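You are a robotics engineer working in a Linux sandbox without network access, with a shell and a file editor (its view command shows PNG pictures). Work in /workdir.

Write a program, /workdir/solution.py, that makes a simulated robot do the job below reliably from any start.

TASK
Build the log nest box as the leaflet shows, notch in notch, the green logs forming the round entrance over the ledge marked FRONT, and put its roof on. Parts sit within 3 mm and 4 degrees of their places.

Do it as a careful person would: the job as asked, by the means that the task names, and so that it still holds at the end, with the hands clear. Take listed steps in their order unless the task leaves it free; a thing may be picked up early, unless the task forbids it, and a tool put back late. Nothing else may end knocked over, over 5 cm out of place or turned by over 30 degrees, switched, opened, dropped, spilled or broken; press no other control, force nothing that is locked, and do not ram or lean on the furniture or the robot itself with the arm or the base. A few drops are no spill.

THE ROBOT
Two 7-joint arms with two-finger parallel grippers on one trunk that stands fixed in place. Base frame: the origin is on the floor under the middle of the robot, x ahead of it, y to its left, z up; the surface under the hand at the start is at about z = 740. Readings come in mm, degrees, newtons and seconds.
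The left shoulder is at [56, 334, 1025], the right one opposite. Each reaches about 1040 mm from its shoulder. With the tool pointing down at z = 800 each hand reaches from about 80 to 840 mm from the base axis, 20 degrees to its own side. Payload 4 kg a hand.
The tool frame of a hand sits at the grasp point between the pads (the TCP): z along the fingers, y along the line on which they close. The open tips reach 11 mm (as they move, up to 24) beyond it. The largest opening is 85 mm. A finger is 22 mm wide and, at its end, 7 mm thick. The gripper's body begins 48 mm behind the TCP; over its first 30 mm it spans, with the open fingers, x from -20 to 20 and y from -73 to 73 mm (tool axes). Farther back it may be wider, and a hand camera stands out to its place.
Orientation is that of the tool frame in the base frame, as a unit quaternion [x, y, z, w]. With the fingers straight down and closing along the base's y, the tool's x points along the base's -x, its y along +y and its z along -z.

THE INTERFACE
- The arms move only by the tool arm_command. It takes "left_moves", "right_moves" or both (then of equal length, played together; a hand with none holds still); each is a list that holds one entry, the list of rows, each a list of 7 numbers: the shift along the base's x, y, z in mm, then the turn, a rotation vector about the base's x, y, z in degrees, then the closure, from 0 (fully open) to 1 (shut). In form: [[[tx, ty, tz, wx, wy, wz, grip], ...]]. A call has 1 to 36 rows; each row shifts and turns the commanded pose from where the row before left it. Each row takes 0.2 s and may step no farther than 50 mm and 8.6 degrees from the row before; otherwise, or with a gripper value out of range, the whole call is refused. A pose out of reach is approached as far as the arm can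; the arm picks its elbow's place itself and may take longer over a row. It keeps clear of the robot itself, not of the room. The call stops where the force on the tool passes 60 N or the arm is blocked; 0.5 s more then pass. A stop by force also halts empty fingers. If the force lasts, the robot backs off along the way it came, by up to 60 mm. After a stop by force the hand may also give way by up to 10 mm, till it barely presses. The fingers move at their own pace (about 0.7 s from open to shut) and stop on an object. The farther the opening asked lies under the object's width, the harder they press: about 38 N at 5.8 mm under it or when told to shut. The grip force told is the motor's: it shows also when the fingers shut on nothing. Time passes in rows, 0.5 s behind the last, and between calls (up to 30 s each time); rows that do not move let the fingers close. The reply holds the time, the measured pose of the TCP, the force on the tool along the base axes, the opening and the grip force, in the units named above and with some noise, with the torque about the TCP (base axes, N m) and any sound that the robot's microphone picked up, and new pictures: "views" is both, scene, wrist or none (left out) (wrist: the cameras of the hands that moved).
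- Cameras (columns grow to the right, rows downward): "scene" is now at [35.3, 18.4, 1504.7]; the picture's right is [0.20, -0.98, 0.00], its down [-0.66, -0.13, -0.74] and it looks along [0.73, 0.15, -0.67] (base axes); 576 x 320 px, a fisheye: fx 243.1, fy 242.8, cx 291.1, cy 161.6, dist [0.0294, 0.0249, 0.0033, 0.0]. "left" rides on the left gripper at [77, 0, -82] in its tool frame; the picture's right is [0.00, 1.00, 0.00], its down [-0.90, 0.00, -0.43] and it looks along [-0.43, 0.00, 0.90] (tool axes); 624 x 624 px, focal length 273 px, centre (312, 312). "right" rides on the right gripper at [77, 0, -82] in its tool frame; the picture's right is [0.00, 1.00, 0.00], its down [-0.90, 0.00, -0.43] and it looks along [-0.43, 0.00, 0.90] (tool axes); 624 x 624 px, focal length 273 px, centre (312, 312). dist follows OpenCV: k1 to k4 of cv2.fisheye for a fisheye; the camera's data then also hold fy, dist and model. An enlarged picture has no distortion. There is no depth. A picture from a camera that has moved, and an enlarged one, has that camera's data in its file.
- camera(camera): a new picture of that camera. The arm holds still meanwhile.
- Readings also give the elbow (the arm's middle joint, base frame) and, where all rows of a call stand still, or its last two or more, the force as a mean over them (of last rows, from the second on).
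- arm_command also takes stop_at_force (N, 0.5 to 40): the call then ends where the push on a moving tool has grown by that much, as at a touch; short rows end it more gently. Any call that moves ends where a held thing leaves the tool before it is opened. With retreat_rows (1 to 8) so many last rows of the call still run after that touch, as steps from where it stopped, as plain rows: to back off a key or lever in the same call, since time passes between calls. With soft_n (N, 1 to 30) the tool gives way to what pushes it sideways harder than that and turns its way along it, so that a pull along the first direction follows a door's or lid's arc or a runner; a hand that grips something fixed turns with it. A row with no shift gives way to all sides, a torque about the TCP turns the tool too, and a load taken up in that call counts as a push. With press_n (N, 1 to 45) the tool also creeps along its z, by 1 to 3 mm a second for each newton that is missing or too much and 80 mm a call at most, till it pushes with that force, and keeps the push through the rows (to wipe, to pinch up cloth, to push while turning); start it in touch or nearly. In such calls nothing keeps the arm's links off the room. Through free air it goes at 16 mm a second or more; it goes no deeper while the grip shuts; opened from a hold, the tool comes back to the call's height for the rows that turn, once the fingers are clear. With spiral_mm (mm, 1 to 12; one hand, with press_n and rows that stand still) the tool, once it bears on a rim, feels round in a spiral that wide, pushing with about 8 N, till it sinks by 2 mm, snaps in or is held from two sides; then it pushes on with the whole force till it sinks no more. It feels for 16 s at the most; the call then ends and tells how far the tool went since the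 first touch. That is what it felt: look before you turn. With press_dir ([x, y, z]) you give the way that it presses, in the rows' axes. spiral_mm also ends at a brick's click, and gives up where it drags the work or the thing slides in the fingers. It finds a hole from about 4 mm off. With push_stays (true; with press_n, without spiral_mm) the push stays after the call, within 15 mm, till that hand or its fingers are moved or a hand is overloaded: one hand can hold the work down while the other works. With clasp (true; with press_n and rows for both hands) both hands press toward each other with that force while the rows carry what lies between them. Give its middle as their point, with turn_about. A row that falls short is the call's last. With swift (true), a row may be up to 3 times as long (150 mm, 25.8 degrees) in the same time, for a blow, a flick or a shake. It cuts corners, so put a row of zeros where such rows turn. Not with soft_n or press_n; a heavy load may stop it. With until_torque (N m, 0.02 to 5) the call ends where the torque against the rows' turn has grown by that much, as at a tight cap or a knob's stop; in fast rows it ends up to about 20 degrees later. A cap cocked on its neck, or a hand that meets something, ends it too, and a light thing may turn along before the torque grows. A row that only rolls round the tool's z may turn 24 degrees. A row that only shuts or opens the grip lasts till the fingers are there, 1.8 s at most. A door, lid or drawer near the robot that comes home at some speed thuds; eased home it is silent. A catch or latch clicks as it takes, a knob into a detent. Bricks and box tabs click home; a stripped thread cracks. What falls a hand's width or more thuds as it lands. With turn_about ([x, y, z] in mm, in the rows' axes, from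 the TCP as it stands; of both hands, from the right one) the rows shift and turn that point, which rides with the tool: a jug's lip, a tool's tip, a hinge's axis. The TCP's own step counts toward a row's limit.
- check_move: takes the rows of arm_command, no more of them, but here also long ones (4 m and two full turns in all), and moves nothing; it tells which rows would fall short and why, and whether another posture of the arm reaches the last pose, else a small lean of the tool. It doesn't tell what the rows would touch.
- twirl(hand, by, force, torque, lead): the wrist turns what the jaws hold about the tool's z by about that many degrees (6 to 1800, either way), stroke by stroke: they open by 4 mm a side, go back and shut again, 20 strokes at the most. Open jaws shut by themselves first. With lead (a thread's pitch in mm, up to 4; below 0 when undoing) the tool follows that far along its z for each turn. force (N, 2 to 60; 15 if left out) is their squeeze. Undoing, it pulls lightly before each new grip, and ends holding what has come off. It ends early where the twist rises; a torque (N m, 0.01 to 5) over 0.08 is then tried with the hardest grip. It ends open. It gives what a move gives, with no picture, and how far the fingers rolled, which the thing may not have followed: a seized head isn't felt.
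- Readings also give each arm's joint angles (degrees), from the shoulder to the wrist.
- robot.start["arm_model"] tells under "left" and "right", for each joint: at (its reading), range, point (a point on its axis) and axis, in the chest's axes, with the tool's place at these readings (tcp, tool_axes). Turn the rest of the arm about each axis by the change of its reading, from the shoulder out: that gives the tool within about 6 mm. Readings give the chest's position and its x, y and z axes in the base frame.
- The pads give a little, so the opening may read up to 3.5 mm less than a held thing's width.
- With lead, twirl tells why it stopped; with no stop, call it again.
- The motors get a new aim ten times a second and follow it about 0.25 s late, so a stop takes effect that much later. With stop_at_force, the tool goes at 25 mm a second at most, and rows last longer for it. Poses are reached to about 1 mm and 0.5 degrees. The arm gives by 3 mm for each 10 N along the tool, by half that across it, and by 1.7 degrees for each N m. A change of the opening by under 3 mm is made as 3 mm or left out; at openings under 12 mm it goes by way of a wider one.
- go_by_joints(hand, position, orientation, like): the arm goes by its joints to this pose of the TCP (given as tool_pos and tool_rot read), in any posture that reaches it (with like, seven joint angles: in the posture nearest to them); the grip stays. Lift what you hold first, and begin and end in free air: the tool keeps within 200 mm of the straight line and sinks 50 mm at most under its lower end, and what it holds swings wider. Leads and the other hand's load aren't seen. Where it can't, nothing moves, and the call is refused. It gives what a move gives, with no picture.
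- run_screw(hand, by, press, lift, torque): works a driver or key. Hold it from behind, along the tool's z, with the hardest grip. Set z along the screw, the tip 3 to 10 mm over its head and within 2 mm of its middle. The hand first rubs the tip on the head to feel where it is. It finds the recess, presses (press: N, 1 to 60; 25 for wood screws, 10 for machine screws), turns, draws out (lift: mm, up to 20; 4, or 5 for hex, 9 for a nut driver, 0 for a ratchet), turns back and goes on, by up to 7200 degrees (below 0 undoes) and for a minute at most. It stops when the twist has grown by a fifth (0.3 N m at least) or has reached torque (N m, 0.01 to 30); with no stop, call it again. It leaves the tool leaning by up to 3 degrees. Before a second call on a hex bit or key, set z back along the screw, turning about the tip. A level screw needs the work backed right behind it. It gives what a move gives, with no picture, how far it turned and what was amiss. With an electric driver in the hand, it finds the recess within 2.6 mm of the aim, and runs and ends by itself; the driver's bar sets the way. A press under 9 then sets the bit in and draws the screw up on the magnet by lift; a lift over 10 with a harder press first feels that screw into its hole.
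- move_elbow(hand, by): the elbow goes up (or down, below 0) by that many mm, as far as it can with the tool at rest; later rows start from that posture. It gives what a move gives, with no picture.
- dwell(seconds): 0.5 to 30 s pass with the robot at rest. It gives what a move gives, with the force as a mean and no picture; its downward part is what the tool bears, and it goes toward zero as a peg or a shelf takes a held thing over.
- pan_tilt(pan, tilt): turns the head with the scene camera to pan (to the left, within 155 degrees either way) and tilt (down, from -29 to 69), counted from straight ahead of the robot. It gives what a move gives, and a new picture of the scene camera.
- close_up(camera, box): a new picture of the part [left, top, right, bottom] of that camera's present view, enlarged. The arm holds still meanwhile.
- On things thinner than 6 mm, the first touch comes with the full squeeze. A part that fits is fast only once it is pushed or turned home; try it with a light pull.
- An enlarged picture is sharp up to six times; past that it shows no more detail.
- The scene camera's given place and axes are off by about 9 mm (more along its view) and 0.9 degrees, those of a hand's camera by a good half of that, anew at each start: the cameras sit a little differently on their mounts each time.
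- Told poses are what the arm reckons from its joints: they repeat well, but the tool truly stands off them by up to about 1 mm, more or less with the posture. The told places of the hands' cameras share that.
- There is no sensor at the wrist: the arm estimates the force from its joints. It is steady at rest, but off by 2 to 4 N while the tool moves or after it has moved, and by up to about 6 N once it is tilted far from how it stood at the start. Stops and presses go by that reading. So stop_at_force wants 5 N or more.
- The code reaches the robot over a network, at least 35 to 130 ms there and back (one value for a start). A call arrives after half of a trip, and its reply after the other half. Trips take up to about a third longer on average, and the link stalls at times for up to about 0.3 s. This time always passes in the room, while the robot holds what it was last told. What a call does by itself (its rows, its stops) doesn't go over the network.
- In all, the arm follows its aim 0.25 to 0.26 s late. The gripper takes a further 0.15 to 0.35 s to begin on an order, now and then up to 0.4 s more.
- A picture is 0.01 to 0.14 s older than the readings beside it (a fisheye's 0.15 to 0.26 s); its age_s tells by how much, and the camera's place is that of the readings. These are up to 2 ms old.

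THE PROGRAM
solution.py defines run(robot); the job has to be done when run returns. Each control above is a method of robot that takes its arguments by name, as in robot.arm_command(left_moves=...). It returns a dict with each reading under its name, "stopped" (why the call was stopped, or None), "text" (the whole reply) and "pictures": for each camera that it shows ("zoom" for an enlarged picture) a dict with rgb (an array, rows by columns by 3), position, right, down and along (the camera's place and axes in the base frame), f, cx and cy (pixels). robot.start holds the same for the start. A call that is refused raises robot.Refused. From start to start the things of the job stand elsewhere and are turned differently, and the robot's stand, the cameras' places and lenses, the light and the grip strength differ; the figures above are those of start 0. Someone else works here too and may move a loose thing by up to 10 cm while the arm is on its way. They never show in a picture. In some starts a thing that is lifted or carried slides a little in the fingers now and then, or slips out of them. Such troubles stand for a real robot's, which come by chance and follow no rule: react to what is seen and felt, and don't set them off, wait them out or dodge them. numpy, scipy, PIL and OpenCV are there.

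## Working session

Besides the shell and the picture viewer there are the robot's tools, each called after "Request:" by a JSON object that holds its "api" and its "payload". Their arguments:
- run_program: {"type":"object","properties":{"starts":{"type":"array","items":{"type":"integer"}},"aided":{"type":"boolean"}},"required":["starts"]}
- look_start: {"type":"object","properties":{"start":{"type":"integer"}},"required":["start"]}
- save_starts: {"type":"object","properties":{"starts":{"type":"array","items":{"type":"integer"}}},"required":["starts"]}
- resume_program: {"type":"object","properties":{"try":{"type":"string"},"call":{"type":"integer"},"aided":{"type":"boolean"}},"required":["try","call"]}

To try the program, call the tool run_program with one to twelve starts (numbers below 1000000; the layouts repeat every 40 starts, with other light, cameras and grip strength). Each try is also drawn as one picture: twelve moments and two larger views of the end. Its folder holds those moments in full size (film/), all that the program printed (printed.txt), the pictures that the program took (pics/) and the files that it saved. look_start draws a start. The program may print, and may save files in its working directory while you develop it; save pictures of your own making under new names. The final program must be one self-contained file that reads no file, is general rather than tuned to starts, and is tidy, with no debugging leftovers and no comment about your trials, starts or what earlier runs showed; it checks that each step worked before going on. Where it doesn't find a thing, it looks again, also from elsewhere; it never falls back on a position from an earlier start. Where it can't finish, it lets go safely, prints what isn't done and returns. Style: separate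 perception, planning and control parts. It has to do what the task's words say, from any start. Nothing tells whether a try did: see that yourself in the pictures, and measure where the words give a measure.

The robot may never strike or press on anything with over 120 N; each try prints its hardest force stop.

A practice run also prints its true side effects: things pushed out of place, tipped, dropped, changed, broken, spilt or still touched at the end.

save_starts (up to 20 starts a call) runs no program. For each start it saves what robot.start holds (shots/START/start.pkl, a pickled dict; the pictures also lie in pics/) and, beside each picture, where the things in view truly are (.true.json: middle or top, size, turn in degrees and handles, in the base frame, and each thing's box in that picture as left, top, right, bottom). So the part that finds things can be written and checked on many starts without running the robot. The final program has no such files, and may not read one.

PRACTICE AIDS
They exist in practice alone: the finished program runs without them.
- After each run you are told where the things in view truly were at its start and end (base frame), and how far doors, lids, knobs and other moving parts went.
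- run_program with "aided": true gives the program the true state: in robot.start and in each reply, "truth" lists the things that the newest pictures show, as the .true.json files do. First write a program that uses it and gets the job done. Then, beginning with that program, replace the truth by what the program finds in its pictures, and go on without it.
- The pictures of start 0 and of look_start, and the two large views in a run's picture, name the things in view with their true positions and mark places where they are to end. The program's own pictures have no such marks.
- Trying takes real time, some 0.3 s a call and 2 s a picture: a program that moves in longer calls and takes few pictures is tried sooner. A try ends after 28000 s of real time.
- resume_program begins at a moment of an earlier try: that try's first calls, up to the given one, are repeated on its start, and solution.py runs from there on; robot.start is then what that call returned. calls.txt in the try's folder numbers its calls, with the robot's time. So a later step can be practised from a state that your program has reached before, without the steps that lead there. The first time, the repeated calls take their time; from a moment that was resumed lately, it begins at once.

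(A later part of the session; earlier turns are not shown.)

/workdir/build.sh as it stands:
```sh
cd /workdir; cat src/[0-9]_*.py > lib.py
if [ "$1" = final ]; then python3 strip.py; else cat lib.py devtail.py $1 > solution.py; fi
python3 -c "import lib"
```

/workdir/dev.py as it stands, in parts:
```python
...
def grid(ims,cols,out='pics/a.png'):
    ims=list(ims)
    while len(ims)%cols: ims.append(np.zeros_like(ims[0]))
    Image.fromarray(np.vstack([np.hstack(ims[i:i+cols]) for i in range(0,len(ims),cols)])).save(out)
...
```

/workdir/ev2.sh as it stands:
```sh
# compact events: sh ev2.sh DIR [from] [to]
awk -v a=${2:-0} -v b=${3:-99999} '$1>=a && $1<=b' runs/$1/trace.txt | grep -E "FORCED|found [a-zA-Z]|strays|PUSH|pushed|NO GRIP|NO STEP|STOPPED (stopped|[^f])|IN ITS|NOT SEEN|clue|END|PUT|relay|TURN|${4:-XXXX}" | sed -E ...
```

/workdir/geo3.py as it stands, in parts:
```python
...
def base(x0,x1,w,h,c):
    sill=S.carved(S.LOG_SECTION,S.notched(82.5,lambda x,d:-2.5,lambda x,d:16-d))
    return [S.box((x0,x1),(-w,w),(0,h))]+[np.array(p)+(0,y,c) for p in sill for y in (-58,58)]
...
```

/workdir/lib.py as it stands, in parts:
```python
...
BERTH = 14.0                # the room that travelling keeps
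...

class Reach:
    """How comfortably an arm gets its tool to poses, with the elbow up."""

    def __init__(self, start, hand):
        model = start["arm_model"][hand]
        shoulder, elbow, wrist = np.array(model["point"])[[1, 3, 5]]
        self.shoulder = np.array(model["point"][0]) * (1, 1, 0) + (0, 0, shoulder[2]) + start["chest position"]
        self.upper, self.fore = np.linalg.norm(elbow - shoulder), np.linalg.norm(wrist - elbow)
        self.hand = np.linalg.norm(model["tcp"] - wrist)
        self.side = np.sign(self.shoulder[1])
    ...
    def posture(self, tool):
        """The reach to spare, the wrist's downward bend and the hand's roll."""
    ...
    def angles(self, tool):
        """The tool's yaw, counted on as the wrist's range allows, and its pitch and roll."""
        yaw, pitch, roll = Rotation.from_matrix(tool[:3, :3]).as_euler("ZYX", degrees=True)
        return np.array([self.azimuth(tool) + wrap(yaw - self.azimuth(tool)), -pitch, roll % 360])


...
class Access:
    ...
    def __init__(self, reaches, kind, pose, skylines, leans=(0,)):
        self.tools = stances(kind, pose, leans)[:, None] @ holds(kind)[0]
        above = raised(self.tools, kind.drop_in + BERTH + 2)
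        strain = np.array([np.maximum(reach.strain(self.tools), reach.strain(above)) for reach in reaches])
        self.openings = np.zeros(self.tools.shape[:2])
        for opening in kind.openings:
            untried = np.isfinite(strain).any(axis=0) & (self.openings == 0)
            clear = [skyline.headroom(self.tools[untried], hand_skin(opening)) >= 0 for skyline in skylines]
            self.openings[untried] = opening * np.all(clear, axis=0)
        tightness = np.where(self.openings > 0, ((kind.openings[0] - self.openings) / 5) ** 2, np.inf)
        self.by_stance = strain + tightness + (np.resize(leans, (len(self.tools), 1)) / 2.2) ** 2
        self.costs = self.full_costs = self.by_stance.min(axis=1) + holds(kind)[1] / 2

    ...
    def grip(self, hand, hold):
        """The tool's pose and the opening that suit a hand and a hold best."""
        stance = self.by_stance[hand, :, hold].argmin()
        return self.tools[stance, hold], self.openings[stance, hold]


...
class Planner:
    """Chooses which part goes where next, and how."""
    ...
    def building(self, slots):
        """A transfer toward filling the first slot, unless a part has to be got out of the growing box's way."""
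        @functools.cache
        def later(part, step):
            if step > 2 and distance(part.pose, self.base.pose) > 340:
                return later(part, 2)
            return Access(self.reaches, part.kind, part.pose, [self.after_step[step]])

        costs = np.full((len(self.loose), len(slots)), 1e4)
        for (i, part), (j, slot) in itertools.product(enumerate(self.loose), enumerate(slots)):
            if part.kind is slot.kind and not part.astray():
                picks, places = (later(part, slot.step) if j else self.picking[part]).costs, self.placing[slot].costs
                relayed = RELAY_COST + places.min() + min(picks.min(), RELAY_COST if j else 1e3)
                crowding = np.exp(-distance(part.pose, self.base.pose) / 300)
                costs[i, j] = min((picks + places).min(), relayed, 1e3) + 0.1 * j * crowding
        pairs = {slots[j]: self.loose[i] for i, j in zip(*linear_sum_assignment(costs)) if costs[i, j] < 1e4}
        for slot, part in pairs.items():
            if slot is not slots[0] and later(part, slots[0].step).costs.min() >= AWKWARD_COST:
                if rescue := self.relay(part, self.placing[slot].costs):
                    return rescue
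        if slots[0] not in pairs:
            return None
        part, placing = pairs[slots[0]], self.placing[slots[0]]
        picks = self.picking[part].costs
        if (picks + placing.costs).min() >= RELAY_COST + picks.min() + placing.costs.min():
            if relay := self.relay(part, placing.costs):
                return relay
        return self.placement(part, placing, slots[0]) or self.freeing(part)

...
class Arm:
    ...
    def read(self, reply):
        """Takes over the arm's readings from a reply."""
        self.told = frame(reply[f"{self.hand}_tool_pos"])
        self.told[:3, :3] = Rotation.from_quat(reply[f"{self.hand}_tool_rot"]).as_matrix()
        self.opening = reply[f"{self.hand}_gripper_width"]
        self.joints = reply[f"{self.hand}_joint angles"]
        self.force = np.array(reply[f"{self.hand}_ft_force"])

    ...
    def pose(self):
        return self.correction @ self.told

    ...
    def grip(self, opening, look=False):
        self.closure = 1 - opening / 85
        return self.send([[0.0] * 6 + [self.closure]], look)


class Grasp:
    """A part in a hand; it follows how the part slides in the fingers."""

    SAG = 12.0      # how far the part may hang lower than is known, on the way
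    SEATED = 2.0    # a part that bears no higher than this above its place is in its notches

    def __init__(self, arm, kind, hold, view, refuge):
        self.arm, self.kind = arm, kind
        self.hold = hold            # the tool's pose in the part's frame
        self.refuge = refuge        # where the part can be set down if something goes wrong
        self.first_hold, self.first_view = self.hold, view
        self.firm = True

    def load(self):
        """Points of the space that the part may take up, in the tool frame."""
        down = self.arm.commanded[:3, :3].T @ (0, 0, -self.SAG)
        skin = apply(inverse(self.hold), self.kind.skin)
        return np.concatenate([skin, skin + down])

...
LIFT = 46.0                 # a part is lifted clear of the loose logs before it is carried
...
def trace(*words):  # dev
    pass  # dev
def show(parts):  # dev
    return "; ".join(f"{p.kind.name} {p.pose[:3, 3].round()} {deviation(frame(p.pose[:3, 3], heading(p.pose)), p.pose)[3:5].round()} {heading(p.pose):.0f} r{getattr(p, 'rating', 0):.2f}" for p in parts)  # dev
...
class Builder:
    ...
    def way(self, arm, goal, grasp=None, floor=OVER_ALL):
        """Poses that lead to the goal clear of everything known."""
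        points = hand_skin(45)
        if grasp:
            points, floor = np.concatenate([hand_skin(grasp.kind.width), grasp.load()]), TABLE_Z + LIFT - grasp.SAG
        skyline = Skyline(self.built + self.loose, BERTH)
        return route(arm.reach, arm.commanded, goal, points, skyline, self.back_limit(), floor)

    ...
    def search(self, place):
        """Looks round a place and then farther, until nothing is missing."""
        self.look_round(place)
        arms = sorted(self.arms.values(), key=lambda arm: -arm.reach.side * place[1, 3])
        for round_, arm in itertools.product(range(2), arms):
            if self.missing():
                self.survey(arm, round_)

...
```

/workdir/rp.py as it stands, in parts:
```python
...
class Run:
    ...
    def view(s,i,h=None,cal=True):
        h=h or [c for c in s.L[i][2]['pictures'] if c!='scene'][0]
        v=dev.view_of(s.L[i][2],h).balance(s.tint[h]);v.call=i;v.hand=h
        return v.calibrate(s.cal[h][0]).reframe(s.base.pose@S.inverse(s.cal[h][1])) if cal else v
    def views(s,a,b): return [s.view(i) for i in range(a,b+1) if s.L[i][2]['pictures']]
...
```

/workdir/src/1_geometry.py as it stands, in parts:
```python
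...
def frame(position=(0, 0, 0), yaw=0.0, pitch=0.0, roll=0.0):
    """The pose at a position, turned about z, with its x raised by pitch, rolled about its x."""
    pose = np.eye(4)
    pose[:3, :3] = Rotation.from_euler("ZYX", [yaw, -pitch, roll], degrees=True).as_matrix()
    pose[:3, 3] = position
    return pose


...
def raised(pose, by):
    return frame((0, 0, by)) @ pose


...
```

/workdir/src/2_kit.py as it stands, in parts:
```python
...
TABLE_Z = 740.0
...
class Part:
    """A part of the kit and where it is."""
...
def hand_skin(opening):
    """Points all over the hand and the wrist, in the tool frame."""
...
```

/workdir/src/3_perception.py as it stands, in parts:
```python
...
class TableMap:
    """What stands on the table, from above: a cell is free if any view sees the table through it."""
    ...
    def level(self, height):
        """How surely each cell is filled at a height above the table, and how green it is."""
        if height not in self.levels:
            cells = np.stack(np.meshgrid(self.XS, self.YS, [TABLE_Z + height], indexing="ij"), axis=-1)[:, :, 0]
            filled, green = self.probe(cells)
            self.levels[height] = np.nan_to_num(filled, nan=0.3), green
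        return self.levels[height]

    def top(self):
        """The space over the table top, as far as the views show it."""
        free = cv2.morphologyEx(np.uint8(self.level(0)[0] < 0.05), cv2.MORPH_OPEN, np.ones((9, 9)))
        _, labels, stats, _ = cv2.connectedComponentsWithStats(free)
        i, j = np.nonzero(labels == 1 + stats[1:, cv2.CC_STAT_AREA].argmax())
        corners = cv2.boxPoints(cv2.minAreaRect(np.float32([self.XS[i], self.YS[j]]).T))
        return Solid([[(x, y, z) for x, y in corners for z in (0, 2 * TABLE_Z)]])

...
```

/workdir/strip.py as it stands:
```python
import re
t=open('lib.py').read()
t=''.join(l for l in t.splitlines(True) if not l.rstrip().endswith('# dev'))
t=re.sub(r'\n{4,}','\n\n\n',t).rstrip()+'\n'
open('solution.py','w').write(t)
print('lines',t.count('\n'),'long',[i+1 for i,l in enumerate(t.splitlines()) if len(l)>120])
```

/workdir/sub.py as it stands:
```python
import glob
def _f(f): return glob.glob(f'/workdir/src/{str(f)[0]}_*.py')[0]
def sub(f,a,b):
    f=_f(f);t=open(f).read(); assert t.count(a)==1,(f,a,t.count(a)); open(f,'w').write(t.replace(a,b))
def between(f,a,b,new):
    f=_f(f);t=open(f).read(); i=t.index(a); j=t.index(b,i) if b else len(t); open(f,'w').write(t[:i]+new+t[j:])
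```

```bash
cd /workdir && sh ev2.sh 027_start161 0 9999 "DROPPED|check|step|set |borne|pads|left \[|right \[|slide" 150 | head -130
```

```text
12 pads [0.3 -0.2 -0.3] 4.59
12 left [-3.2 4 3.8 -0.6 0.2 0.5] [665.2 49.7 740.1] -0.04
23 pads [0.2 0.6 0.2] 4.6
23 right [-0.8 1 -11.8 -0.3 -0.6 -0.2] [664.7 49.3 739.5] 0.02
23 step 2, back wall log wall left [717.3 191.9 756 ] [-8.3 20 180 ] [-4.8 0 17.3] 36.0 
30 slide [0 0 0] 0.73
31 set False [0.2 0.6 -0.1 0.1 -0.1 -0 ] [-0.8 -0.2 0.6]
33 check [-0.3 -0.6 0 -1.5 0.6 -0.1] 0.61
33 step 2, front wall log wall right [529.9 203.5 756 ] [7.7 10 180 ] [-2.4 0 16.5] 36.0 
40 slide [0 -5 0.5] 0.71
41 set False [0.2 -0.6 -0.4 -0.1 0 -0.1] [-0.2 -0.8 1.9]
43 check [-0.1 -0.5 0.1 0.6 -0.4 -0.1] 0.7
43 step 3, left wall log wall left [531.1 349.5 756 ] [8.9 0 180 ] [0 0 15] 36.0 
50 slide [0 0 0] 0.87
51 set False [0.3 -0.7 0 -0.1 -0.1 -0.2] [-0.8 -0.2 2.4]
53 check [0.3 -0.7 -0.4 1 0.1 -0.1] 0.78
53 step 3, right wall log wall left [765.4 268.2 756 ] [-0.8 10 180 ] [-2.4 0 16.5] 36.0 
59 slide [0 0 0] 0.83
60 set False [0.2 -0.2 0.2 -0 -0.1 0.4] [0 1.1 1.1]
62 check [0.3 -0.1 0 1.5 -0.1 0.3] 0.7
62 step 4, back wall log wall left [815 372.9 756 ] [-0.6 20 180 ] [-4.8 -0 17.3] 36.0 
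68 slide [0 0 0] 0.76
69 set False [0.2 0 0.4 -0.1 0.2 -0.1] [-0.6 -0.1 2.1]
71 check [-0.2 -0.4 -0 0.4 -0.2 -0.1] 0.7
71 step 4, front wall log wall left [543.3 418.1 756 ] [3.5 0 180 ] [-0 -0 15] 36.0 
77 slide [0 0 0] 0.74
78 set False [-0.1 0.4 -0.3 0.2 -0.2 0 ] [-0.8 0.5 1.5]
80 check [-0.1 -0.4 -0.5 -0 -0.1 -0.1] 0.69
80 step 5, left wall log wall left [533.3 489.7 756 ] [13.7 0 180 ] [0 0 15] 36.0 
86 slide [0 0 0] 0.84
87 set False [0.3 -0.3 0.5 -0.2 -0 -0.3] [-1.1 -0.8 1.1]
89 check [0.3 -0.5 0.1 0.9 -0.2 -0.3] 0.77
89 step 5, right wall log wall left [724.9 309.9 756 ] [1.9 10 180 ] [-2.4 -0 16.5] 36.0 
95 slide [0 0 0] 0.78
96 set False [-0.2 0 0.2 -0.1 0 -0.2] [-0.5 -0.7 1.1]
98 check [0.1 0.1 -0.1 -0.1 0.1 0.2] 0.73
98 step 6, back wall log wall left [723.6 503.9 756 ] [-21.5 20 180 ] [-18.8 0 17.3] 36.0 
104 slide [0 0 0] 0.77
105 set False [-0.4 0.1 0.4 0.1 -0.3 -0 ] [-0.8 -0.4 2.5]
107 check [0.2 -0.3 -0 0.2 0 0.1] 0.71
107 step 6, front green log up right [554.3 -69.9 756 ] [6.9 10 180 ] [-26.4 0 16.5] 36.0 
114 slide [0 0 0] 0.69
115 set False [-0.2 0 -0 -0.2 0 0 ] [-1 -1.3 3.3]
117 check [-0.1 -0 -0.9 0.4 0 0.1] 0.77
117 step 7, left wall log wall left [728.8 424.3 756 ] [-1.5 10 180 ] [-2.4 -0 16.5] 36.0 
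124 slide [0 0 0] 0.87
125 set False [0.2 -0.5 0 -0 -0.1 0.3] [0 0.1 1.9]
127 check [0.4 -0.5 -0.2 -0.3 0.1 0.1] 0.72
127 step 7, right wall log wall right [547.4 259.9 756 ] [-0.9 30 180 ] [-7 0 17.3] 31.0 
134 slide [0 0 0] 0.79
135 set False [0.1 0.3 0.2 0.1 -0.3 0.2] [-0.3 0.3 3.1]
137 check [0 0.4 -0.4 0.1 0.1 0.4] 0.7
137 step 8, back wall log wall right [531.4 300.5 756 ] [-0.8 38 180 ] [-22.6 0 16.7] 36.0 
143 slide [1 -1.5 0 ] 0.74
144 set False [-0.3 -0.6 -0.9 -0.1 0 -0.1] [0.2 -0.1 1.6]
146 check [-0.6 -0.5 0.2 -0.7 0.7 -0.3] 0.79
146 step 8, front green log down right [535.3 -171.3 756 ] [-3 10 180] [21.6 0 16.5] 36.0 
152 slide [0 0 0] 0.65
153 set False [-0.4 -0.1 -0.3 0.1 -0.1 -0 ] [0 -0.8 3.1]
155 check [-0.2 -0.3 -0.2 0.6 -0.5 0.1] 0.62
155 step 9, left wall log wall left [527.4 -222.6 756 ] [-0.6 10 180 ] [-16.4 0 16.5] 27.0 
162 slide [0 0 0] 0.77
163 set False [1 -0.4 -0.1 -0.3 -0.1 -0.3] [0.4 -0.9 2.7]
165 check [0.7 -0.2 0.1 3 -0.3 -0.4] 0.82
165 step 9, right wall log wall left [535.2 -260.7 756 ] [0.4 20 180 ] [-31.8 0 17.3] 36.0 
171 slide [0 0 0] 0.81
172 set False [0.4 -0.6 -0.1 -0 -0 0.2] [0.1 0.6 2.7]
174 check [0.5 -1.1 0.5 0.8 0.3 -0.3] 0.69
174 step 10, back gable gable left [542.2 -307.4 756 ] [-0.6 38 180 ] [-22.6 0 35.7] 36.0 
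180 slide [-2 -2.2 1 ] 0.17
180 PUT BACK
181 slide [-3.2 -0.2 0 ] 0.15
182 set True [-0.5 0.6 26.8 0 0.1 -0.1] [-0.8 0.5 0.7]
183 slide [-2.5 -2.5 0 ] 0.18
183 borne [0.8 -1.1 26.7 -0.2 -0.4 -0.1] [-2.8 4.4 13.8]
201 found gable [541 -307 756] [0 -0] 0 r0.89 missing []
217 check [-0 -0.8 3.4 3.3 -0.3 -1.2] 0.4
217 strays WALLFLAT [665 103 891] [32 0] 179 r2326.85; WALLFLAT [664 -9 888] [1 -0] 179 r1693.84
217 PUSH WALLFLAT left [665.2 102.8 891 ] [-1.3 -0 180 ] [664.4 71.3 919.9] [666.8 171.2 919.9] [667.3 192.7 891 ]
220 pushed False [0.2 -0.2 1.7 0 0.1 0.3] [-2.7 -0.1 1.1]
237 check [-2.7 -0.3 0.8 -0.2 -0 -0.1] 0.85
237 check [-2.7 -0.5 0.5 -0.1 0 -0.4] 0.66
237 found WALLFLAT [687 369 750] [0 -0] -2 r0.78 missing []
237 relay WALLFLAT left [663.7 -8.8 888.3] [-1.3 10 179.5] [2.3 -0 18 ] 48.0 [515.1 -190.2 750 ]
254 check [-3 -0.4 -0.5 0.5 0.1 -0 ] 0.77
254 check [-2.9 -0.5 -0.6 0.7 0.2 -0.5] 0.8
254 found wall [740 -81 756] [0 -0] 30 r0.80 missing []
254 TURN WALLFLAT left [687.4 369.2 750 ] [-1.7 10 180 ] [-32.3 -0 18 ] 48.0 [545.2 360 796 ]
261 slide [0 0 0] 0.85
268 slide [0 0 0] 0.79
269 set False [0 -0.6 -0.4 -0.1 0.2 0.2] [0.3 -1.1 0.3]
271 step 9, left wall log wall right [740.1 -81.3 756 ] [30.3 20 180 ] [-4.8 -0 17.3] 36.0 
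277 slide [0 0 0] 0.76
278 set True [0.6 0.4 7.8 0.2 -0.3 -0.2] [1 -0.8 1.7]
279 slide [0 0 0] 0.76
279 borne [1 1.3 6.8 0.7 -0.8 -0.2] [2.1 -0.3 13.7]
281 set True [0.8 0.7 7.8 0.4 -0.6 -0.4] [1 -0.4 1.8]
282 slide [0 0 0] 0.74
282 borne [1 1.6 7 0.9 -0.7 -0.4] [0.7 -0.1 13.9]
284 set False [0.4 -0.6 0.1 -0.1 -0.3 0.1] [1.1 -0.7 1.8]
286 check [0.3 -2.1 -0.4 1.3 0.8 0.3] 0.74
286 step 9, right wall log wall right [545.1 -100.3 756 ] [-0 10 180] [-2.4 0 16.5] 36.0 
292 slide [0 0 0] 0.72
293 set True [0.3 -0.3 6.4 0 0 -0.5] [1 -0.9 0.9]
294 slide [0 0 0] 0.73
294 borne [0.7 0.2 -0.6 0.1 -0.4 -0.3] [-0.8 -2.9 13.6]
296 check [1.3 0.7 -0.5 2 -0.5 -0.2] 0.75
296 step 10, back gable gable left [540.7 -306.6 756 ] [0.4 38 180 ] [-22.6 0 35.7] 36.0 
303 slide [0 0 0] 0.73
304 set False [0.6 0.8 -0.1 -0 -0.2 0.4] [-0.5 0.2 2.1]
306 check [-0.7 -0.4 0.3 0 -0.3 0.3] 0.88
306 step 10, front gable gable right [554.1 -447.4 756 ] [-17 10 180] [-2.4 0 35.5] 36.0 
313 slide [0.2 0 0 ] 0.74
314 set False [-0.2 -0.3 0.1 0.1 -0.3 0.3] [0.1 -2 3.3]
316 check [-0.3 -0.4 -0.5 0.1 -0.1 0.2] 0.87
316 step 11, roof roof right [750.6 -268.6 740 ] [-3 20 180] [-16.7 0 96.2] 38.0 
317 step 11, roof roof right [749.4 -280.6 740 ] [1.3 20 180 ] [-16.7 0 96.2] 38.0 
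323 slide [0.2 -0.8 0 ] 0.78
324 set False [0.8 -0.3 -0.5 0.2 -0 -0.2] [2.2 -0.5 1.3]
326 check [1 -0.4 -1.4 0.2 -0.1 -0.1] 0.95
327 END 370 MB 87 s cpu
```

```bash
cd /workdir && head -12 runs/027_start138/trace.txt | cut -c1-260; cat mv.py; python3 mv.py 027_start138 4 6 10 16 17 21
```

```text
12 pads [ 0.2 -0.2 -0.8] 3.98
12 left [-1.9 -3.2  1.8  0.2  0.2 -0. ] [665.5   0.7 740. ] 0.24
23 pads [-0.1 -0.4  0.4] 5.67
23 right [-3.4  7.3 -1.2 -0.6 -0.1  0. ] [665.8  -0.1 740.3] 0.0
23 start missing ['wall', 'wall', 'wall', 'wall']
39 found  missing ['wall', 'wall', 'wall', 'wall']
39 strays 
44 found  missing ['wall', 'wall', 'wall', 'wall']
50 found  missing ['wall', 'wall', 'wall', 'wall']
50 clue [534. 231.]
66 found  missing ['wall', 'wall', 'wall', 'wall']
66 strays 
"""python3 mv.py RUN call call ... : montage of the program's pictures"""
import sys,rp,dev,cv2
R=rp.Run('runs/'+sys.argv[1]);ims=[]
for c in sys.argv[2:]:
    if ':' in c: r,c=c.split(':');R=rp.Run('runs/'+r)
    c=int(c)
    while not R.L[c][2]['pictures']: c-=1
    im=cv2.resize(R.view(c).rgb[:520],None,fx=.68,fy=.68,interpolation=cv2.INTER_AREA).copy();cv2.putText(im,str(c),(5,20),0,.7,(255,255,0),2);ims.append(im)
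dev.grid(ims,3)
```

View /workdir/pics/a.png

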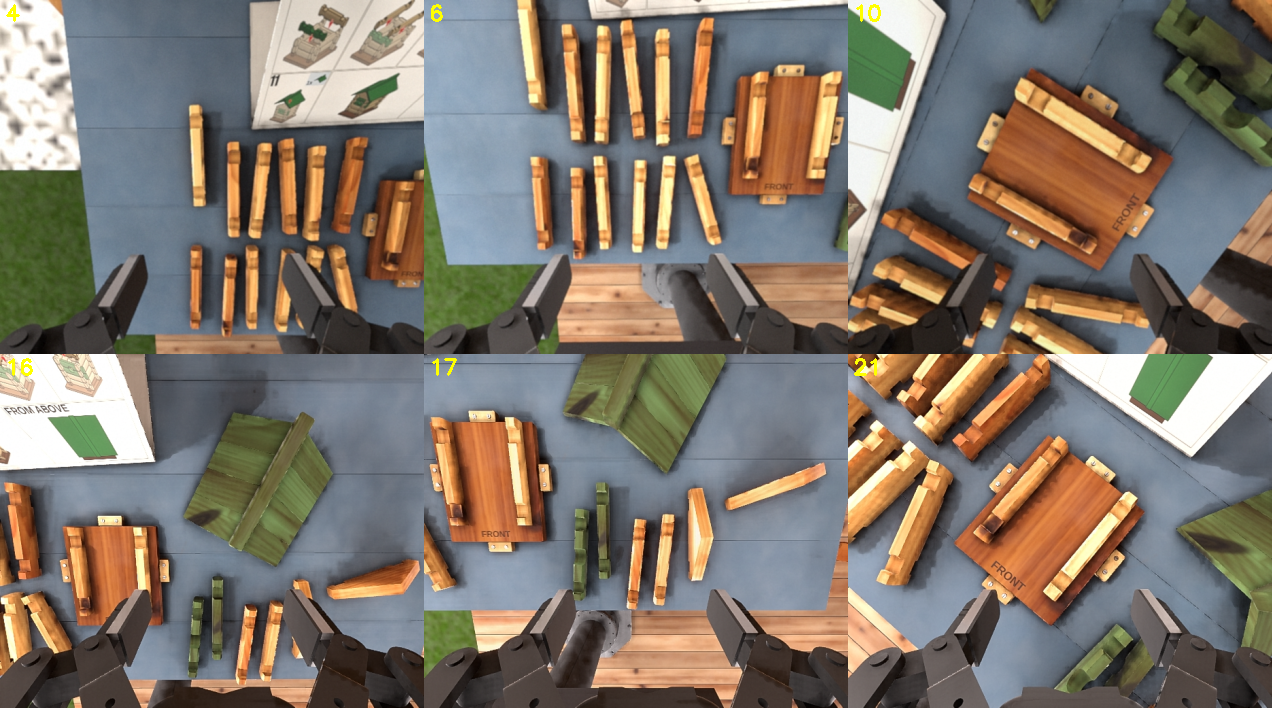

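```bash
cd /workdir && cat > t72.py <<'E'
import sys,glob,pickle,rp,dev,lib as S,numpy as np,cv2
for d in sorted(glob.glob('runs/02[0-9]_*')):
    st=pickle.load(open(d+'/states.pkl','rb'))
    if st: c=np.array(st[0]['top'][0]);print(d[5:],c[:,:2].min(0).round(),c[:,:2].max(0).round(),st[0]['bases']['left'][:2,3].round(),end=' | ')
r=rp.Run('runs/027_start138');V=r.views(1,23);T=S.TableMap(V);f=T.level(0)[0]
free=cv2.morphologyEx(np.uint8(f<0.05),cv2.MORPH_OPEN,np.ones((9,9)))
im=np.dstack([np.uint8(f*255),free*200,free*0])[::-1,::-1]
dev.grid([cv2.resize(im,None,fx=2.5,fy=2.5,interpolation=cv2.INTER_NEAREST)],1)
E
python3 t72.py
```

```text
020_start81 [ 408. -600.] [1029.  696.] [665.  49.] | 020_start82 [ 459. -597.] [1029.  699.] [715.  51.] | 020_start84 [ 399. -549.] [1029.  717.] [665. 100.] | 020_start86 [ 405. -645.] [1029.  648.] [665.   0.] | 020_start88 [ 405. -648.] [1029.  648.] [666.  -1.] | 020_start91 [ 408. -549.] [1029.  717.] [665.  99.] | 020_start93 [ 459. -597.] [1029.  696.] [715.  50.] | 020_start95 [ 405. -546.] [1029.  717.] [665. 101.] | 021_start80 [ 402. -546.] [1029.  717.] [665. 100.] | 021_start83 [ 459. -645.] [1029.  648.] [716.   1.] | 021_start85 [ 459. -696.] [1029.  597.] [716. -51.] | 021_start87 [ 456. -720.] [1029.  549.] [ 716. -100.] | 021_start89 [ 408. -648.] [1029.  648.] [666.  -0.] | 021_start90 [ 405. -696.] [1029.  597.] [665. -50.] | 021_start92 [ 405. -648.] [1029.  648.] [665.  -2.] | 021_start94 [ 375. -645.] [1029.  648.] [664.   1.] | 024_start120 [ 408. -549.] [1029.  717.] [666. 101.] | 024_start121 [ 405. -597.] [1029.  699.] [665.  49.] | 024_start122 [ 447. -600.] [1029.  699.] [716.  50.] | 024_start123 [ 435. -650.] [1031.  650.] [715.  -0.] | 024_start124 [ 399. -549.] [1029.  717.] [666. 100.] | 024_start125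 [ 459. -696.] [1029.  600.] [716. -50.] | 024_start7 [ 459. -720.] [1029.  549.] [ 715. -100.] | 024_start80 [ 399. -546.] [1029.  717.] [665. 100.] | Traceback (most recent call last):
  File "/workdir/t72.py", line 3, in <module>
    st=pickle.load(open(d+'/states.pkl','rb'))
                   ~~~~^^^^^^^^^^^^^^^^^^^^^^
FileNotFoundError: [Errno 2] No such file or directory: 'runs/025_start7/states.pkl'
```

```bash
cd /workdir && sed -i 's/runs\/02\[0-9\]_/runs\/02[67]_/' t72.py && python3 t72.py
```

```text
026_start126 [ 397. -656.] [1034.  654.] [665.  -0.] | 026_start127 [ 435. -720.] [1029.  549.] [ 715. -100.] | 026_start128 [ 396. -645.] [1029.  648.] [665.   1.] | 026_start129 [ 408. -648.] [1029.  651.] [666.  -1.] | 026_start130 [ 405. -696.] [1029.  600.] [666. -49.] | 026_start131 [ 408. -546.] [1029.  717.] [665. 100.] | 026_start132 [ 396. -648.] [1029.  648.] [664.  -0.] | 026_start7 [ 459. -720.] [1029.  546.] [ 715. -100.] | 027_start133 [ 450. -597.] [1029.  699.] [715.  50.] | 027_start134 [ 405. -648.] [1029.  648.] [665.  -0.] | 027_start135 [ 408. -549.] [1029.  717.] [665. 100.] | 027_start136 [ 404. -550.] [1032.  720.] [666. 100.] | 027_start137 [ 408. -696.] [1029.  597.] [665. -50.] | 027_start138 [ 396. -648.] [1029.  363.] [666.   1.] | 027_start139 [ 408. -645.] [1029.  648.] [665.   0.] | 027_start160 [ 396. -549.] [1029.  717.] [665. 100.] | 027_start161 [ 408. -597.] [1029.  696.] [665.  50.] | 
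```

View /workdir/pics/a.png

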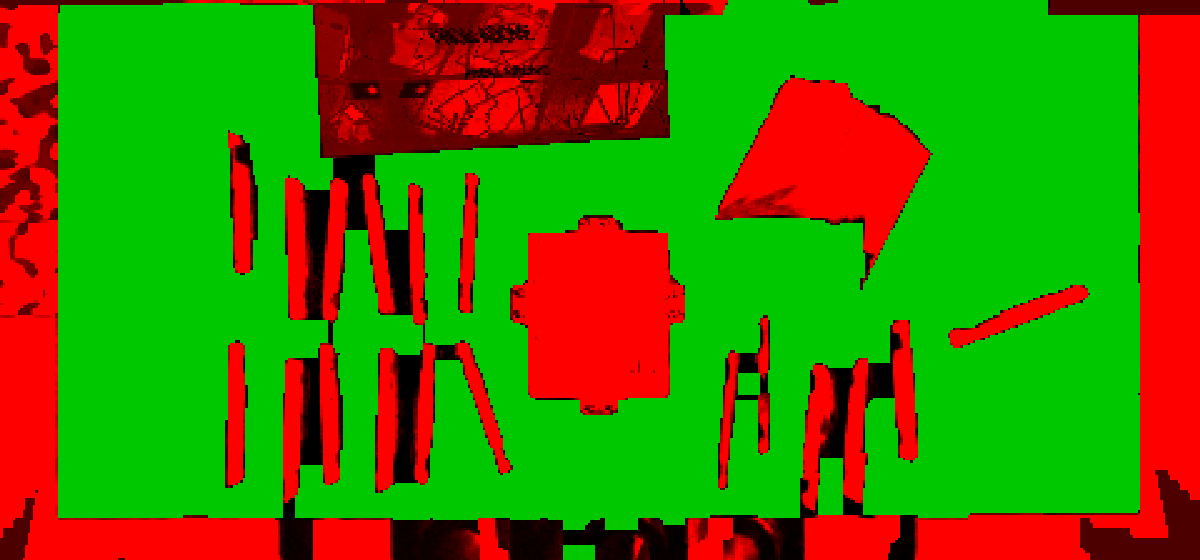

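```bash
cd /workdir && python3 mv.py 027_start161 174 175 176 178 180 181 183 185 203; awk '$1>=174 && $1<=185' runs/027_start161/trace.txt | cut -c1-170; python3 - <<'E'
import pickle,numpy as np
L=pickle.load(open('/workdir/runs/027_start161/log.pkl','rb'))
for i in range(176,185):
    n,kw,r=L[i];print(i,len(kw.get('left_moves',[[]])[0]),r['left_tool_pos'],r['left_gripper_width'],r['left_ft_force'],r['stopped'],{k:v for k,v in r.items() if 'sound' in k})
E
```

```text
174   check [ 0.5 -1.1  0.5  0.8  0.3 -0.3] 0.69
174 step 10, back gable gable left [ 542.2 -307.4  756. ] [ -0.6  38.  180. ] [-22.6   0.   35.7] 36.0 
175   look 0.96 [ 0.3 -0.4  0. ]
176   look 0.88 [ 0.  -0.1  0. ]
178   grip 19.8 [-0.1  0.   0.1  0.3 -0.1 -0.2] [-0.6  0.8 -0.4]
178   look 0.6 [-0.3  0.1 -0.1]
180     slide [-2.  -2.2  1. ] 0.17
180 PUT BACK
181     slide [-3.2 -0.2  0. ] 0.15
182   set True [-0.5  0.6 26.8  0.   0.1 -0.1] [-0.8  0.5  0.7]
183     slide [-2.5 -2.5  0. ] 0.18
183   borne [ 0.8 -1.1 26.7 -0.2 -0.4 -0.1] [-2.8  4.4 13.8]
176 3 [519.8, -306.8, 841.4] 35.8 [-0.5, 0.6, -0.2] None {}
177 14 [519.8, -307.7, 791.5] 35.8 [-0.4, 0.9, -0.5] None {}
178 1 [519.9, -307.7, 791.5] 19.8 [-0.6, 0.8, -0.4] None {}
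179 6 [519.8, -307.6, 837.4] 19.8 [0.1, 1.5, -1.7] None {}
180 21 [723.4, 72.2, 980.2] 19.8 [-1.6, -0.4, -0.4] None {}
181 21 [519.3, -308.6, 818.4] 20.5 [-1.7, 1.6, 2.6] None {}
182 9 [519.3, -306.9, 818.3] 19.8 [-0.8, 0.5, 0.7] stopped in row 5 (left hand): the force on the tool changed by as much as was asked; the commanded pose now lies on the row's line, as far along as the tool got {}
183 8 [520.3, -308.4, 818.0] 19.8 [-2.8, 4.4, 13.8] None {}
184 1 [520.1, -308.6, 817.8] 36.5 [0.1, 0.0, 0.0] None {}
```

View /workdir/pics/a.png

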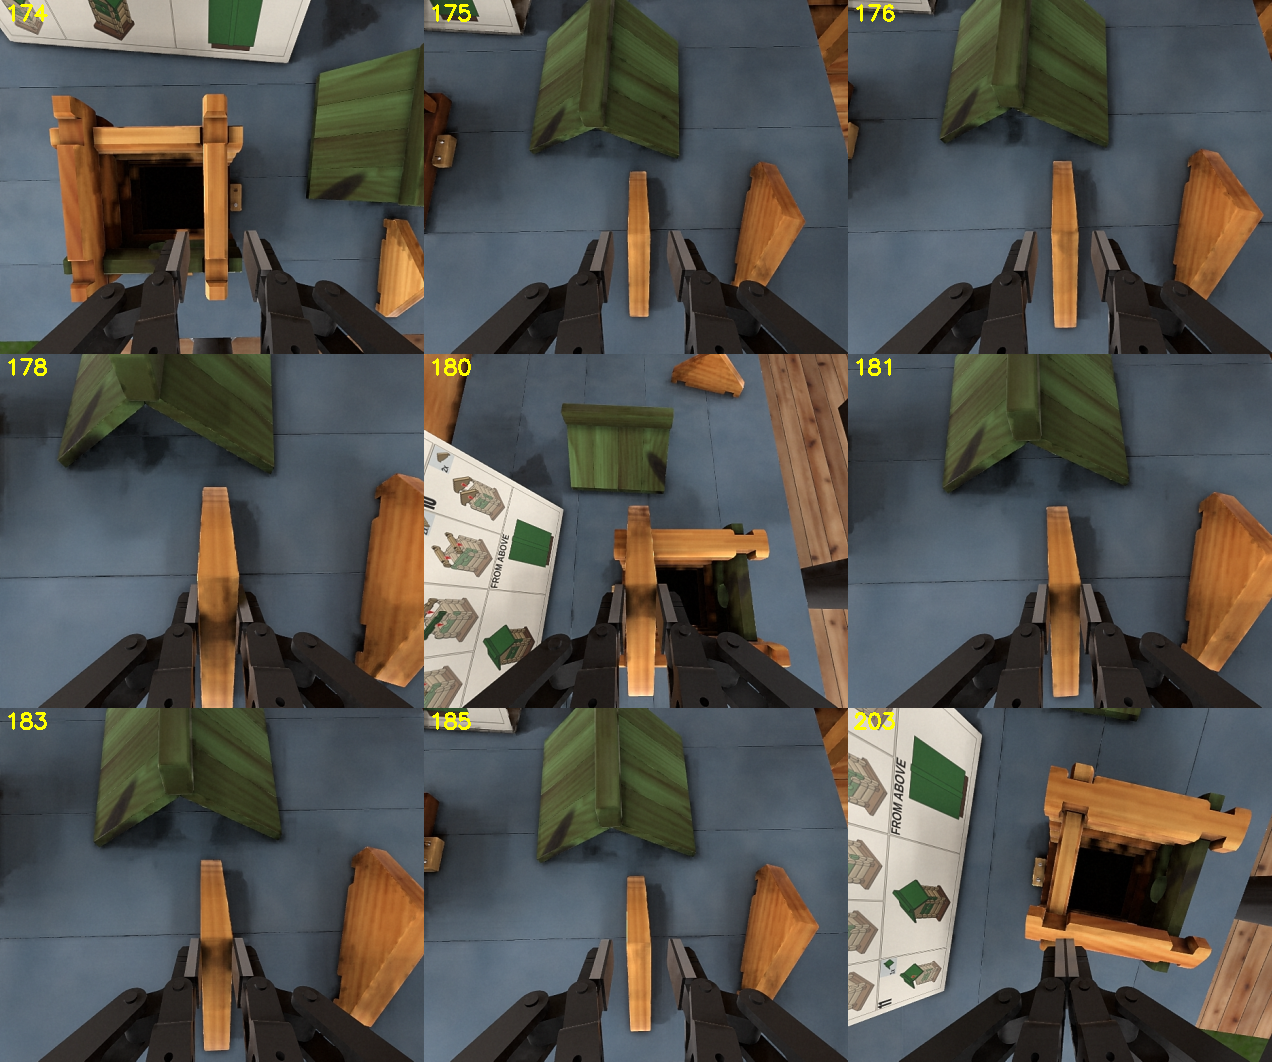

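```bash
cd /workdir && cat > e1.py <<'E'
from sub import *
sub(3,'''        _, labels, stats, _ = cv2.connectedComponentsWithStats(free)
        i, j = np.nonzero(labels == 1 + stats[1:, cv2.CC_STAT_AREA].argmax())
''','''        _, labels, stats, _ = cv2.connectedComponentsWithStats(free)
        i, j = np.nonzero(free & (stats[labels, cv2.CC_STAT_AREA] * self.CELL ** 2 > 120 ** 2))
''')
sub(3,'''        """The space over the table top, as far as the views show it."""
''','''        """The space over the table top: a rectangle round all large patches of it that the views show."""
''')
sub(4,'''class Reach:
''','''def sag(kind):
    """The room kept under a held part, beside the berth: it may slide down until it leaves the fingertips."""
    return max(kind.shape.high[2] - kind.tip_z - BERTH + 1, 12.0)


class Reach:
''')
sub(4,'above = raised(self.tools, kind.drop_in + BERTH + 2)','above = raised(self.tools, kind.drop_in + BERTH + sag(kind) - 10)')
sub(4,'''        pairs = {slots[j]: self.loose[i] for i, j in zip(*linear_sum_assignment(costs)) if costs[i, j] < 1e4}
''','''        rows, columns = linear_sum_assignment(costs * [10, *[1] * len(slots[1:])] if False else costs)
''') if False else None
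sub(4,'''min((picks + places).min(), relayed, 1e3) + 0.1 * j * crowding
''','''min((picks + places).min(), relayed, 1e3) + 0.1 * j * crowding - 2e3 * (j == 0)
''')
sub(5,'''    SAG = 12.0      # how far the part may hang lower than is known, on the way
''','')
sub(5,'(0, 0, -self.SAG)','(0, 0, -sag(self.kind))')
sub(6,'''            points, floor = np.concatenate([hand_skin(grasp.kind.width), grasp.load()]), TABLE_Z + LIFT - grasp.SAG
''','''            points = np.concatenate([hand_skin(grasp.kind.width), grasp.load()])
            floor = TABLE_Z + LIFT - sag(grasp.kind)
''')
E
python3 e1.py; sh build.sh; grep -n SAG src/*.py
cat > t73.py <<'E'
import sys,glob,pickle,rp,dev,lib as S,numpy as np,cv2
print({k.name:S.sag(k) for k in S.KINDS})
for d in sorted(glob.glob('runs/02[0467]_*')):
    r=rp.Run(d);V=[r.view(i,h) for h in ('left','right') for i in r.idx(h)[:10]]
    c=np.array(S.TableMap(V).top().pieces[0])[:,:2]-r.base.pose[:2,3];print(d[5:],c.min(0).round(),c.max(0)[1].round(),end=' | ',flush=True)
st=r.L[0][2];R={h:S.Reach(st,h) for h in ('left','right')};print()
for x in (665,715):
    for y in (-100,0,100):
        P=S.Planner(R,S.Part(S.BASE,S.frame((x,y,740))),None);print(x,y,[P.placing[s].costs.min(axis=1).round(1).tolist() for s in P.slots[-3:]])
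E
python3 t73.py
```

```text
{'wall': np.float64(12.0), 'up': np.float64(12.0), 'down': np.float64(12.0), 'gable': np.float64(32.5), 'roof': 12.0, 'WALLFLAT': 12.0, 'GREENFLAT': 12.0, 'GABLEFLAT': 12.0}
020_start81 [-257. -646.] 647.0 | 020_start82 [-256. -648.] 648.0 | 020_start84 [-266. -648.] 618.0 | 020_start86 [-261. -645.] 651.0 | 020_start88 [-260. -647.] 649.0 | 020_start91 [-257. -649.] 617.0 | 020_start93 [-256. -647.] 649.0 | 020_start95 [-260. -649.] 617.0 | 024_start120 [-257. -650.] 616.0 | 024_start121 [-260. -650.] 649.0 | 024_start122 [-269. -649.] 650.0 | 024_start123 [-274. -648.] 648.0 | 024_start124 [-266. -646.] 617.0 | 024_start125 [-256. -646.] 650.0 | 024_start7 [-256. -620.] 649.0 | 024_start80 [-266. -646.] 617.0 | 026_start126 [-268. -656.] 654.0 | 026_start127 [-280. -620.] 649.0 | 026_start128 [-269. -646.] 647.0 | 026_start129 [-258. -647.] 652.0 | 026_start130 [-261. -647.] 649.0 | 026_start131 [-257. -646.] 617.0 | 026_start132 [-268. -648.] 648.0 | 026_start7 [-256. -620.] 646.0 | 027_start133 [-265. -647.] 649.0 | 027_start134 [-260. -648.] 648.0 | 027_start135 [-257. -649.] 617.0 | 027_start136 [-262. -651.] 620.0 | 027_start137 [-257. -646.] 647.0 | 027_start138 [-270. -649.] 647.0 | 027_start139 [-257. -645.] 648.0 | 027_start160 [-269. -649.] 617.0 | 027_start161 [-257. -647.] 646.0 | 
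665 -100 [[1.6, 0.9], [0.2, 0.2], [0.3, 0.0]]
665 0 [[1.0, 1.0], [0.2, 0.2], [0.1, 0.1]]
665 100 [[0.9, 1.6], [0.2, 0.2], [0.0, 0.3]]
715 -100 [[9.3, 6.4], [0.5, 0.3], [0.4, 0.0]]
715 0 [[6.3, 6.3], [0.2, 0.2], [0.2, 0.2]]
715 100 [[6.4, 9.3], [0.3, 0.5], [0.0, 0.4]]
```

```bash
cd /workdir && cat > t74.py <<'E'
import pickle,lib as S,numpy as np
st=pickle.load(open('runs/027_start133/log.pkl','rb'))[0][2];R={h:S.Reach(st,h) for h in ('left','right')}
new=S.sag
for name,f in (('old',lambda k:12.),('new',new)):
  S.sag=f
  for y in (-100,0,100):
    P=S.Planner(R,S.Part(S.BASE,S.frame((715,y,740))),None);A=P.placing[P.slots[-3]]
    for hand in (0,1):
        k=A.costs[hand].argmin();T,_=A.grip(hand,k);r=P.reaches[hand]
        print(name,y,hand,A.costs[hand,k].round(1),'n',np.isfinite(A.costs[hand]).sum(),r.angles(T).round(),T[:3,3].round(),'spare',r.posture(T)[0].round(),r.posture(S.raised(T,62.5))[0].round())
E
python3 t74.py; grep -h "back gable" runs/02[67]_*/trace.txt | cut -c1-140
```

```text
old -100 0 8.4 n 7 [-95.  60. 186.] [771. -61. 934.] spare 19.0 11.0
old -100 1 5.7 n 25 [ 95.  60. 174.] [771. -98. 934.] spare 29.0 20.0
old 0 0 5.7 n 15 [-95.  60. 186.] [771.  26. 934.] spare 29.0 20.0
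old 0 1 5.7 n 15 [ 95.  60. 174.] [771. -26. 934.] spare 29.0 20.0
old 100 0 5.7 n 25 [-95.  60. 186.] [771.  98. 934.] spare 29.0 20.0
old 100 1 8.3 n 7 [ 95.  60. 174.] [771.  61. 934.] spare 19.0 11.0
new -100 0 9.3 n 5 [-95.  60. 186.] [771. -61. 934.] spare 19.0 11.0
new -100 1 6.4 n 20 [ 95.  60. 174.] [771. -98. 934.] spare 29.0 20.0
new 0 0 6.3 n 14 [-95.  60. 186.] [771.  26. 934.] spare 29.0 20.0
new 0 1 6.3 n 14 [ 95.  60. 174.] [771. -26. 934.] spare 29.0 20.0
new 100 0 6.4 n 20 [-95.  60. 186.] [771.  98. 934.] spare 29.0 20.0
new 100 1 9.3 n 5 [ 95.  60. 174.] [771.  61. 934.] spare 19.0 11.0
190 step 10, back gable gable left [ 523.2 -369.6  756. ] [-16.9  45.  180. ] [-9.9  0.  34.7] 36.0 
199 step 10, back gable gable right [ 637.8 -615.8  756. ] [-79.8  45.  180. ] [-9.9  0.  34.7] 36.0 
182 step 10, back gable gable left [ 486.  -461.1  756. ] [-83.4  45.  180. ] [-9.9  0.  34.7] 36.0 
172 step 10, back gable gable right [ 713.  -513.3  756. ] [ 15.8  30.  180. ] [-7.   0.  36.3] 36.0 
174 step 10, back gable gable left [ 748.3 -179.   756. ] [ 13.3  60.  180. ] [-39.1  -0.   31.5] 36.0 
192 step 10, back gable gable left [ 562.8 -425.4  756. ] [-37.5  45.  180. ] [-9.9 -0.  34.7] 36.0 
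319 step 10, back gable gable right [ 603.4 -493.9  756. ] [-20.3  20.  180. ] [-18.8   0.   36.3] 36.0 
185 step 10, back gable gable right [ 637.5 -616.   756. ] [-79.8  45.  180. ] [-9.9  0.  34.7] 36.0 
170 step 10, back gable gable left [ 586.1 -329.7  756. ] [-12.8  45.  180. ] [-23.9  -0.   34.7] 36.0 
192 step 10, back gable gable right [ 600.5 -550.5  756. ] [-42.2  20.  180. ] [-18.8   0.   36.3] 36.0 
172 step 10, back gable gable left [ 559.8 -263.6  756. ] [  3.4  38.  180. ] [-8.6  0.  35.7] 36.0 
171 step 10, back gable gable left [ 531.1 -283.5  756. ] [ -8.9  38.  180. ] [-8.6  0.  35.7] 36.0 
175 step 10, back gable gable right [ 545.3 -512.   756. ] [-72.6  30.  180. ] [-21.   -0.   36.3] 36.0 
194 step 10, back gable gable left [ 522.  -390.1  756. ] [-10.7  52.  180. ] [-25.    0.   33.4] 36.0 
291 step 10, back gable gable left [ 539.8 -261.4  756. ] [  1.9  38.  180. ] [-8.6  0.  35.7] 36.0 
174 step 10, back gable gable left [ 542.2 -307.4  756. ] [ -0.6  38.  180. ] [-22.6   0.   35.7] 36.0 
296 step 10, back gable gable left [ 540.7 -306.6  756. ] [  0.4  38.  180. ] [-22.6   0.   35.7] 36.0 
```

```bash
cd /workdir; cat > chk.py <<'E'
"""events of a batch: python3 chk.py 028"""
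import sys,glob,re
for d in sorted(glob.glob(f'runs/{sys.argv[1]}_*')):
    t=open(d+'/trace.txt').read();ev=[]
    for k in ('DROPPED','NOT SEEN','PUT BACK','NO GRIP','NO STEP','PUSH','TURN','relay','IN ITS','clue','UNFLIP','EXCEPTION','set True','STOPPED stopped in row \\d+ \\(\\w+ hand\\): (?!the held)','falls short'):
        c=re.findall(r'^(\d+) .*?'+k,t,re.M)
        if c: ev.append(k[:12]+':'+','.join(c[:6]))
    print(d[9:],re.search(r'start missing (.*)',t)[1],' '.join(ev),'|',t.strip().splitlines()[-1],open(d+'/printed.txt').read()[:80].strip())
E
python3 chk.py 027
```

```text
start133 [] DROPPED:195 | 222 END 368 MB 51 s cpu 
start134 [] set True:97 | 221 END 369 MB 49 s cpu 
start135 []  | 201 END 368 MB 48 s cpu 
start136 [] set True:58 | 200 END 367 MB 49 s cpu 
start137 []  | 203 END 368 MB 50 s cpu 
start138 ['wall', 'wall', 'wall', 'wall'] DROPPED:166 NO STEP:370 relay:271 clue:50,71,71,92,108,123 EXCEPTION:407 set True:137 | 408 END 369 MB 449 s cpu Stopped early (GiveUp): no part that fits is within reach
Not done: step 4, back
start139 []  | 224 END 368 MB 53 s cpu 
start160 [] DROPPED:67,181,250 TURN:197,266 | 320 END 369 MB 77 s cpu 
start161 [] PUT BACK:180 PUSH:217 TURN:254 relay:237 set True:182,278,281,293 | 327 END 370 MB 87 s cpu 
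```

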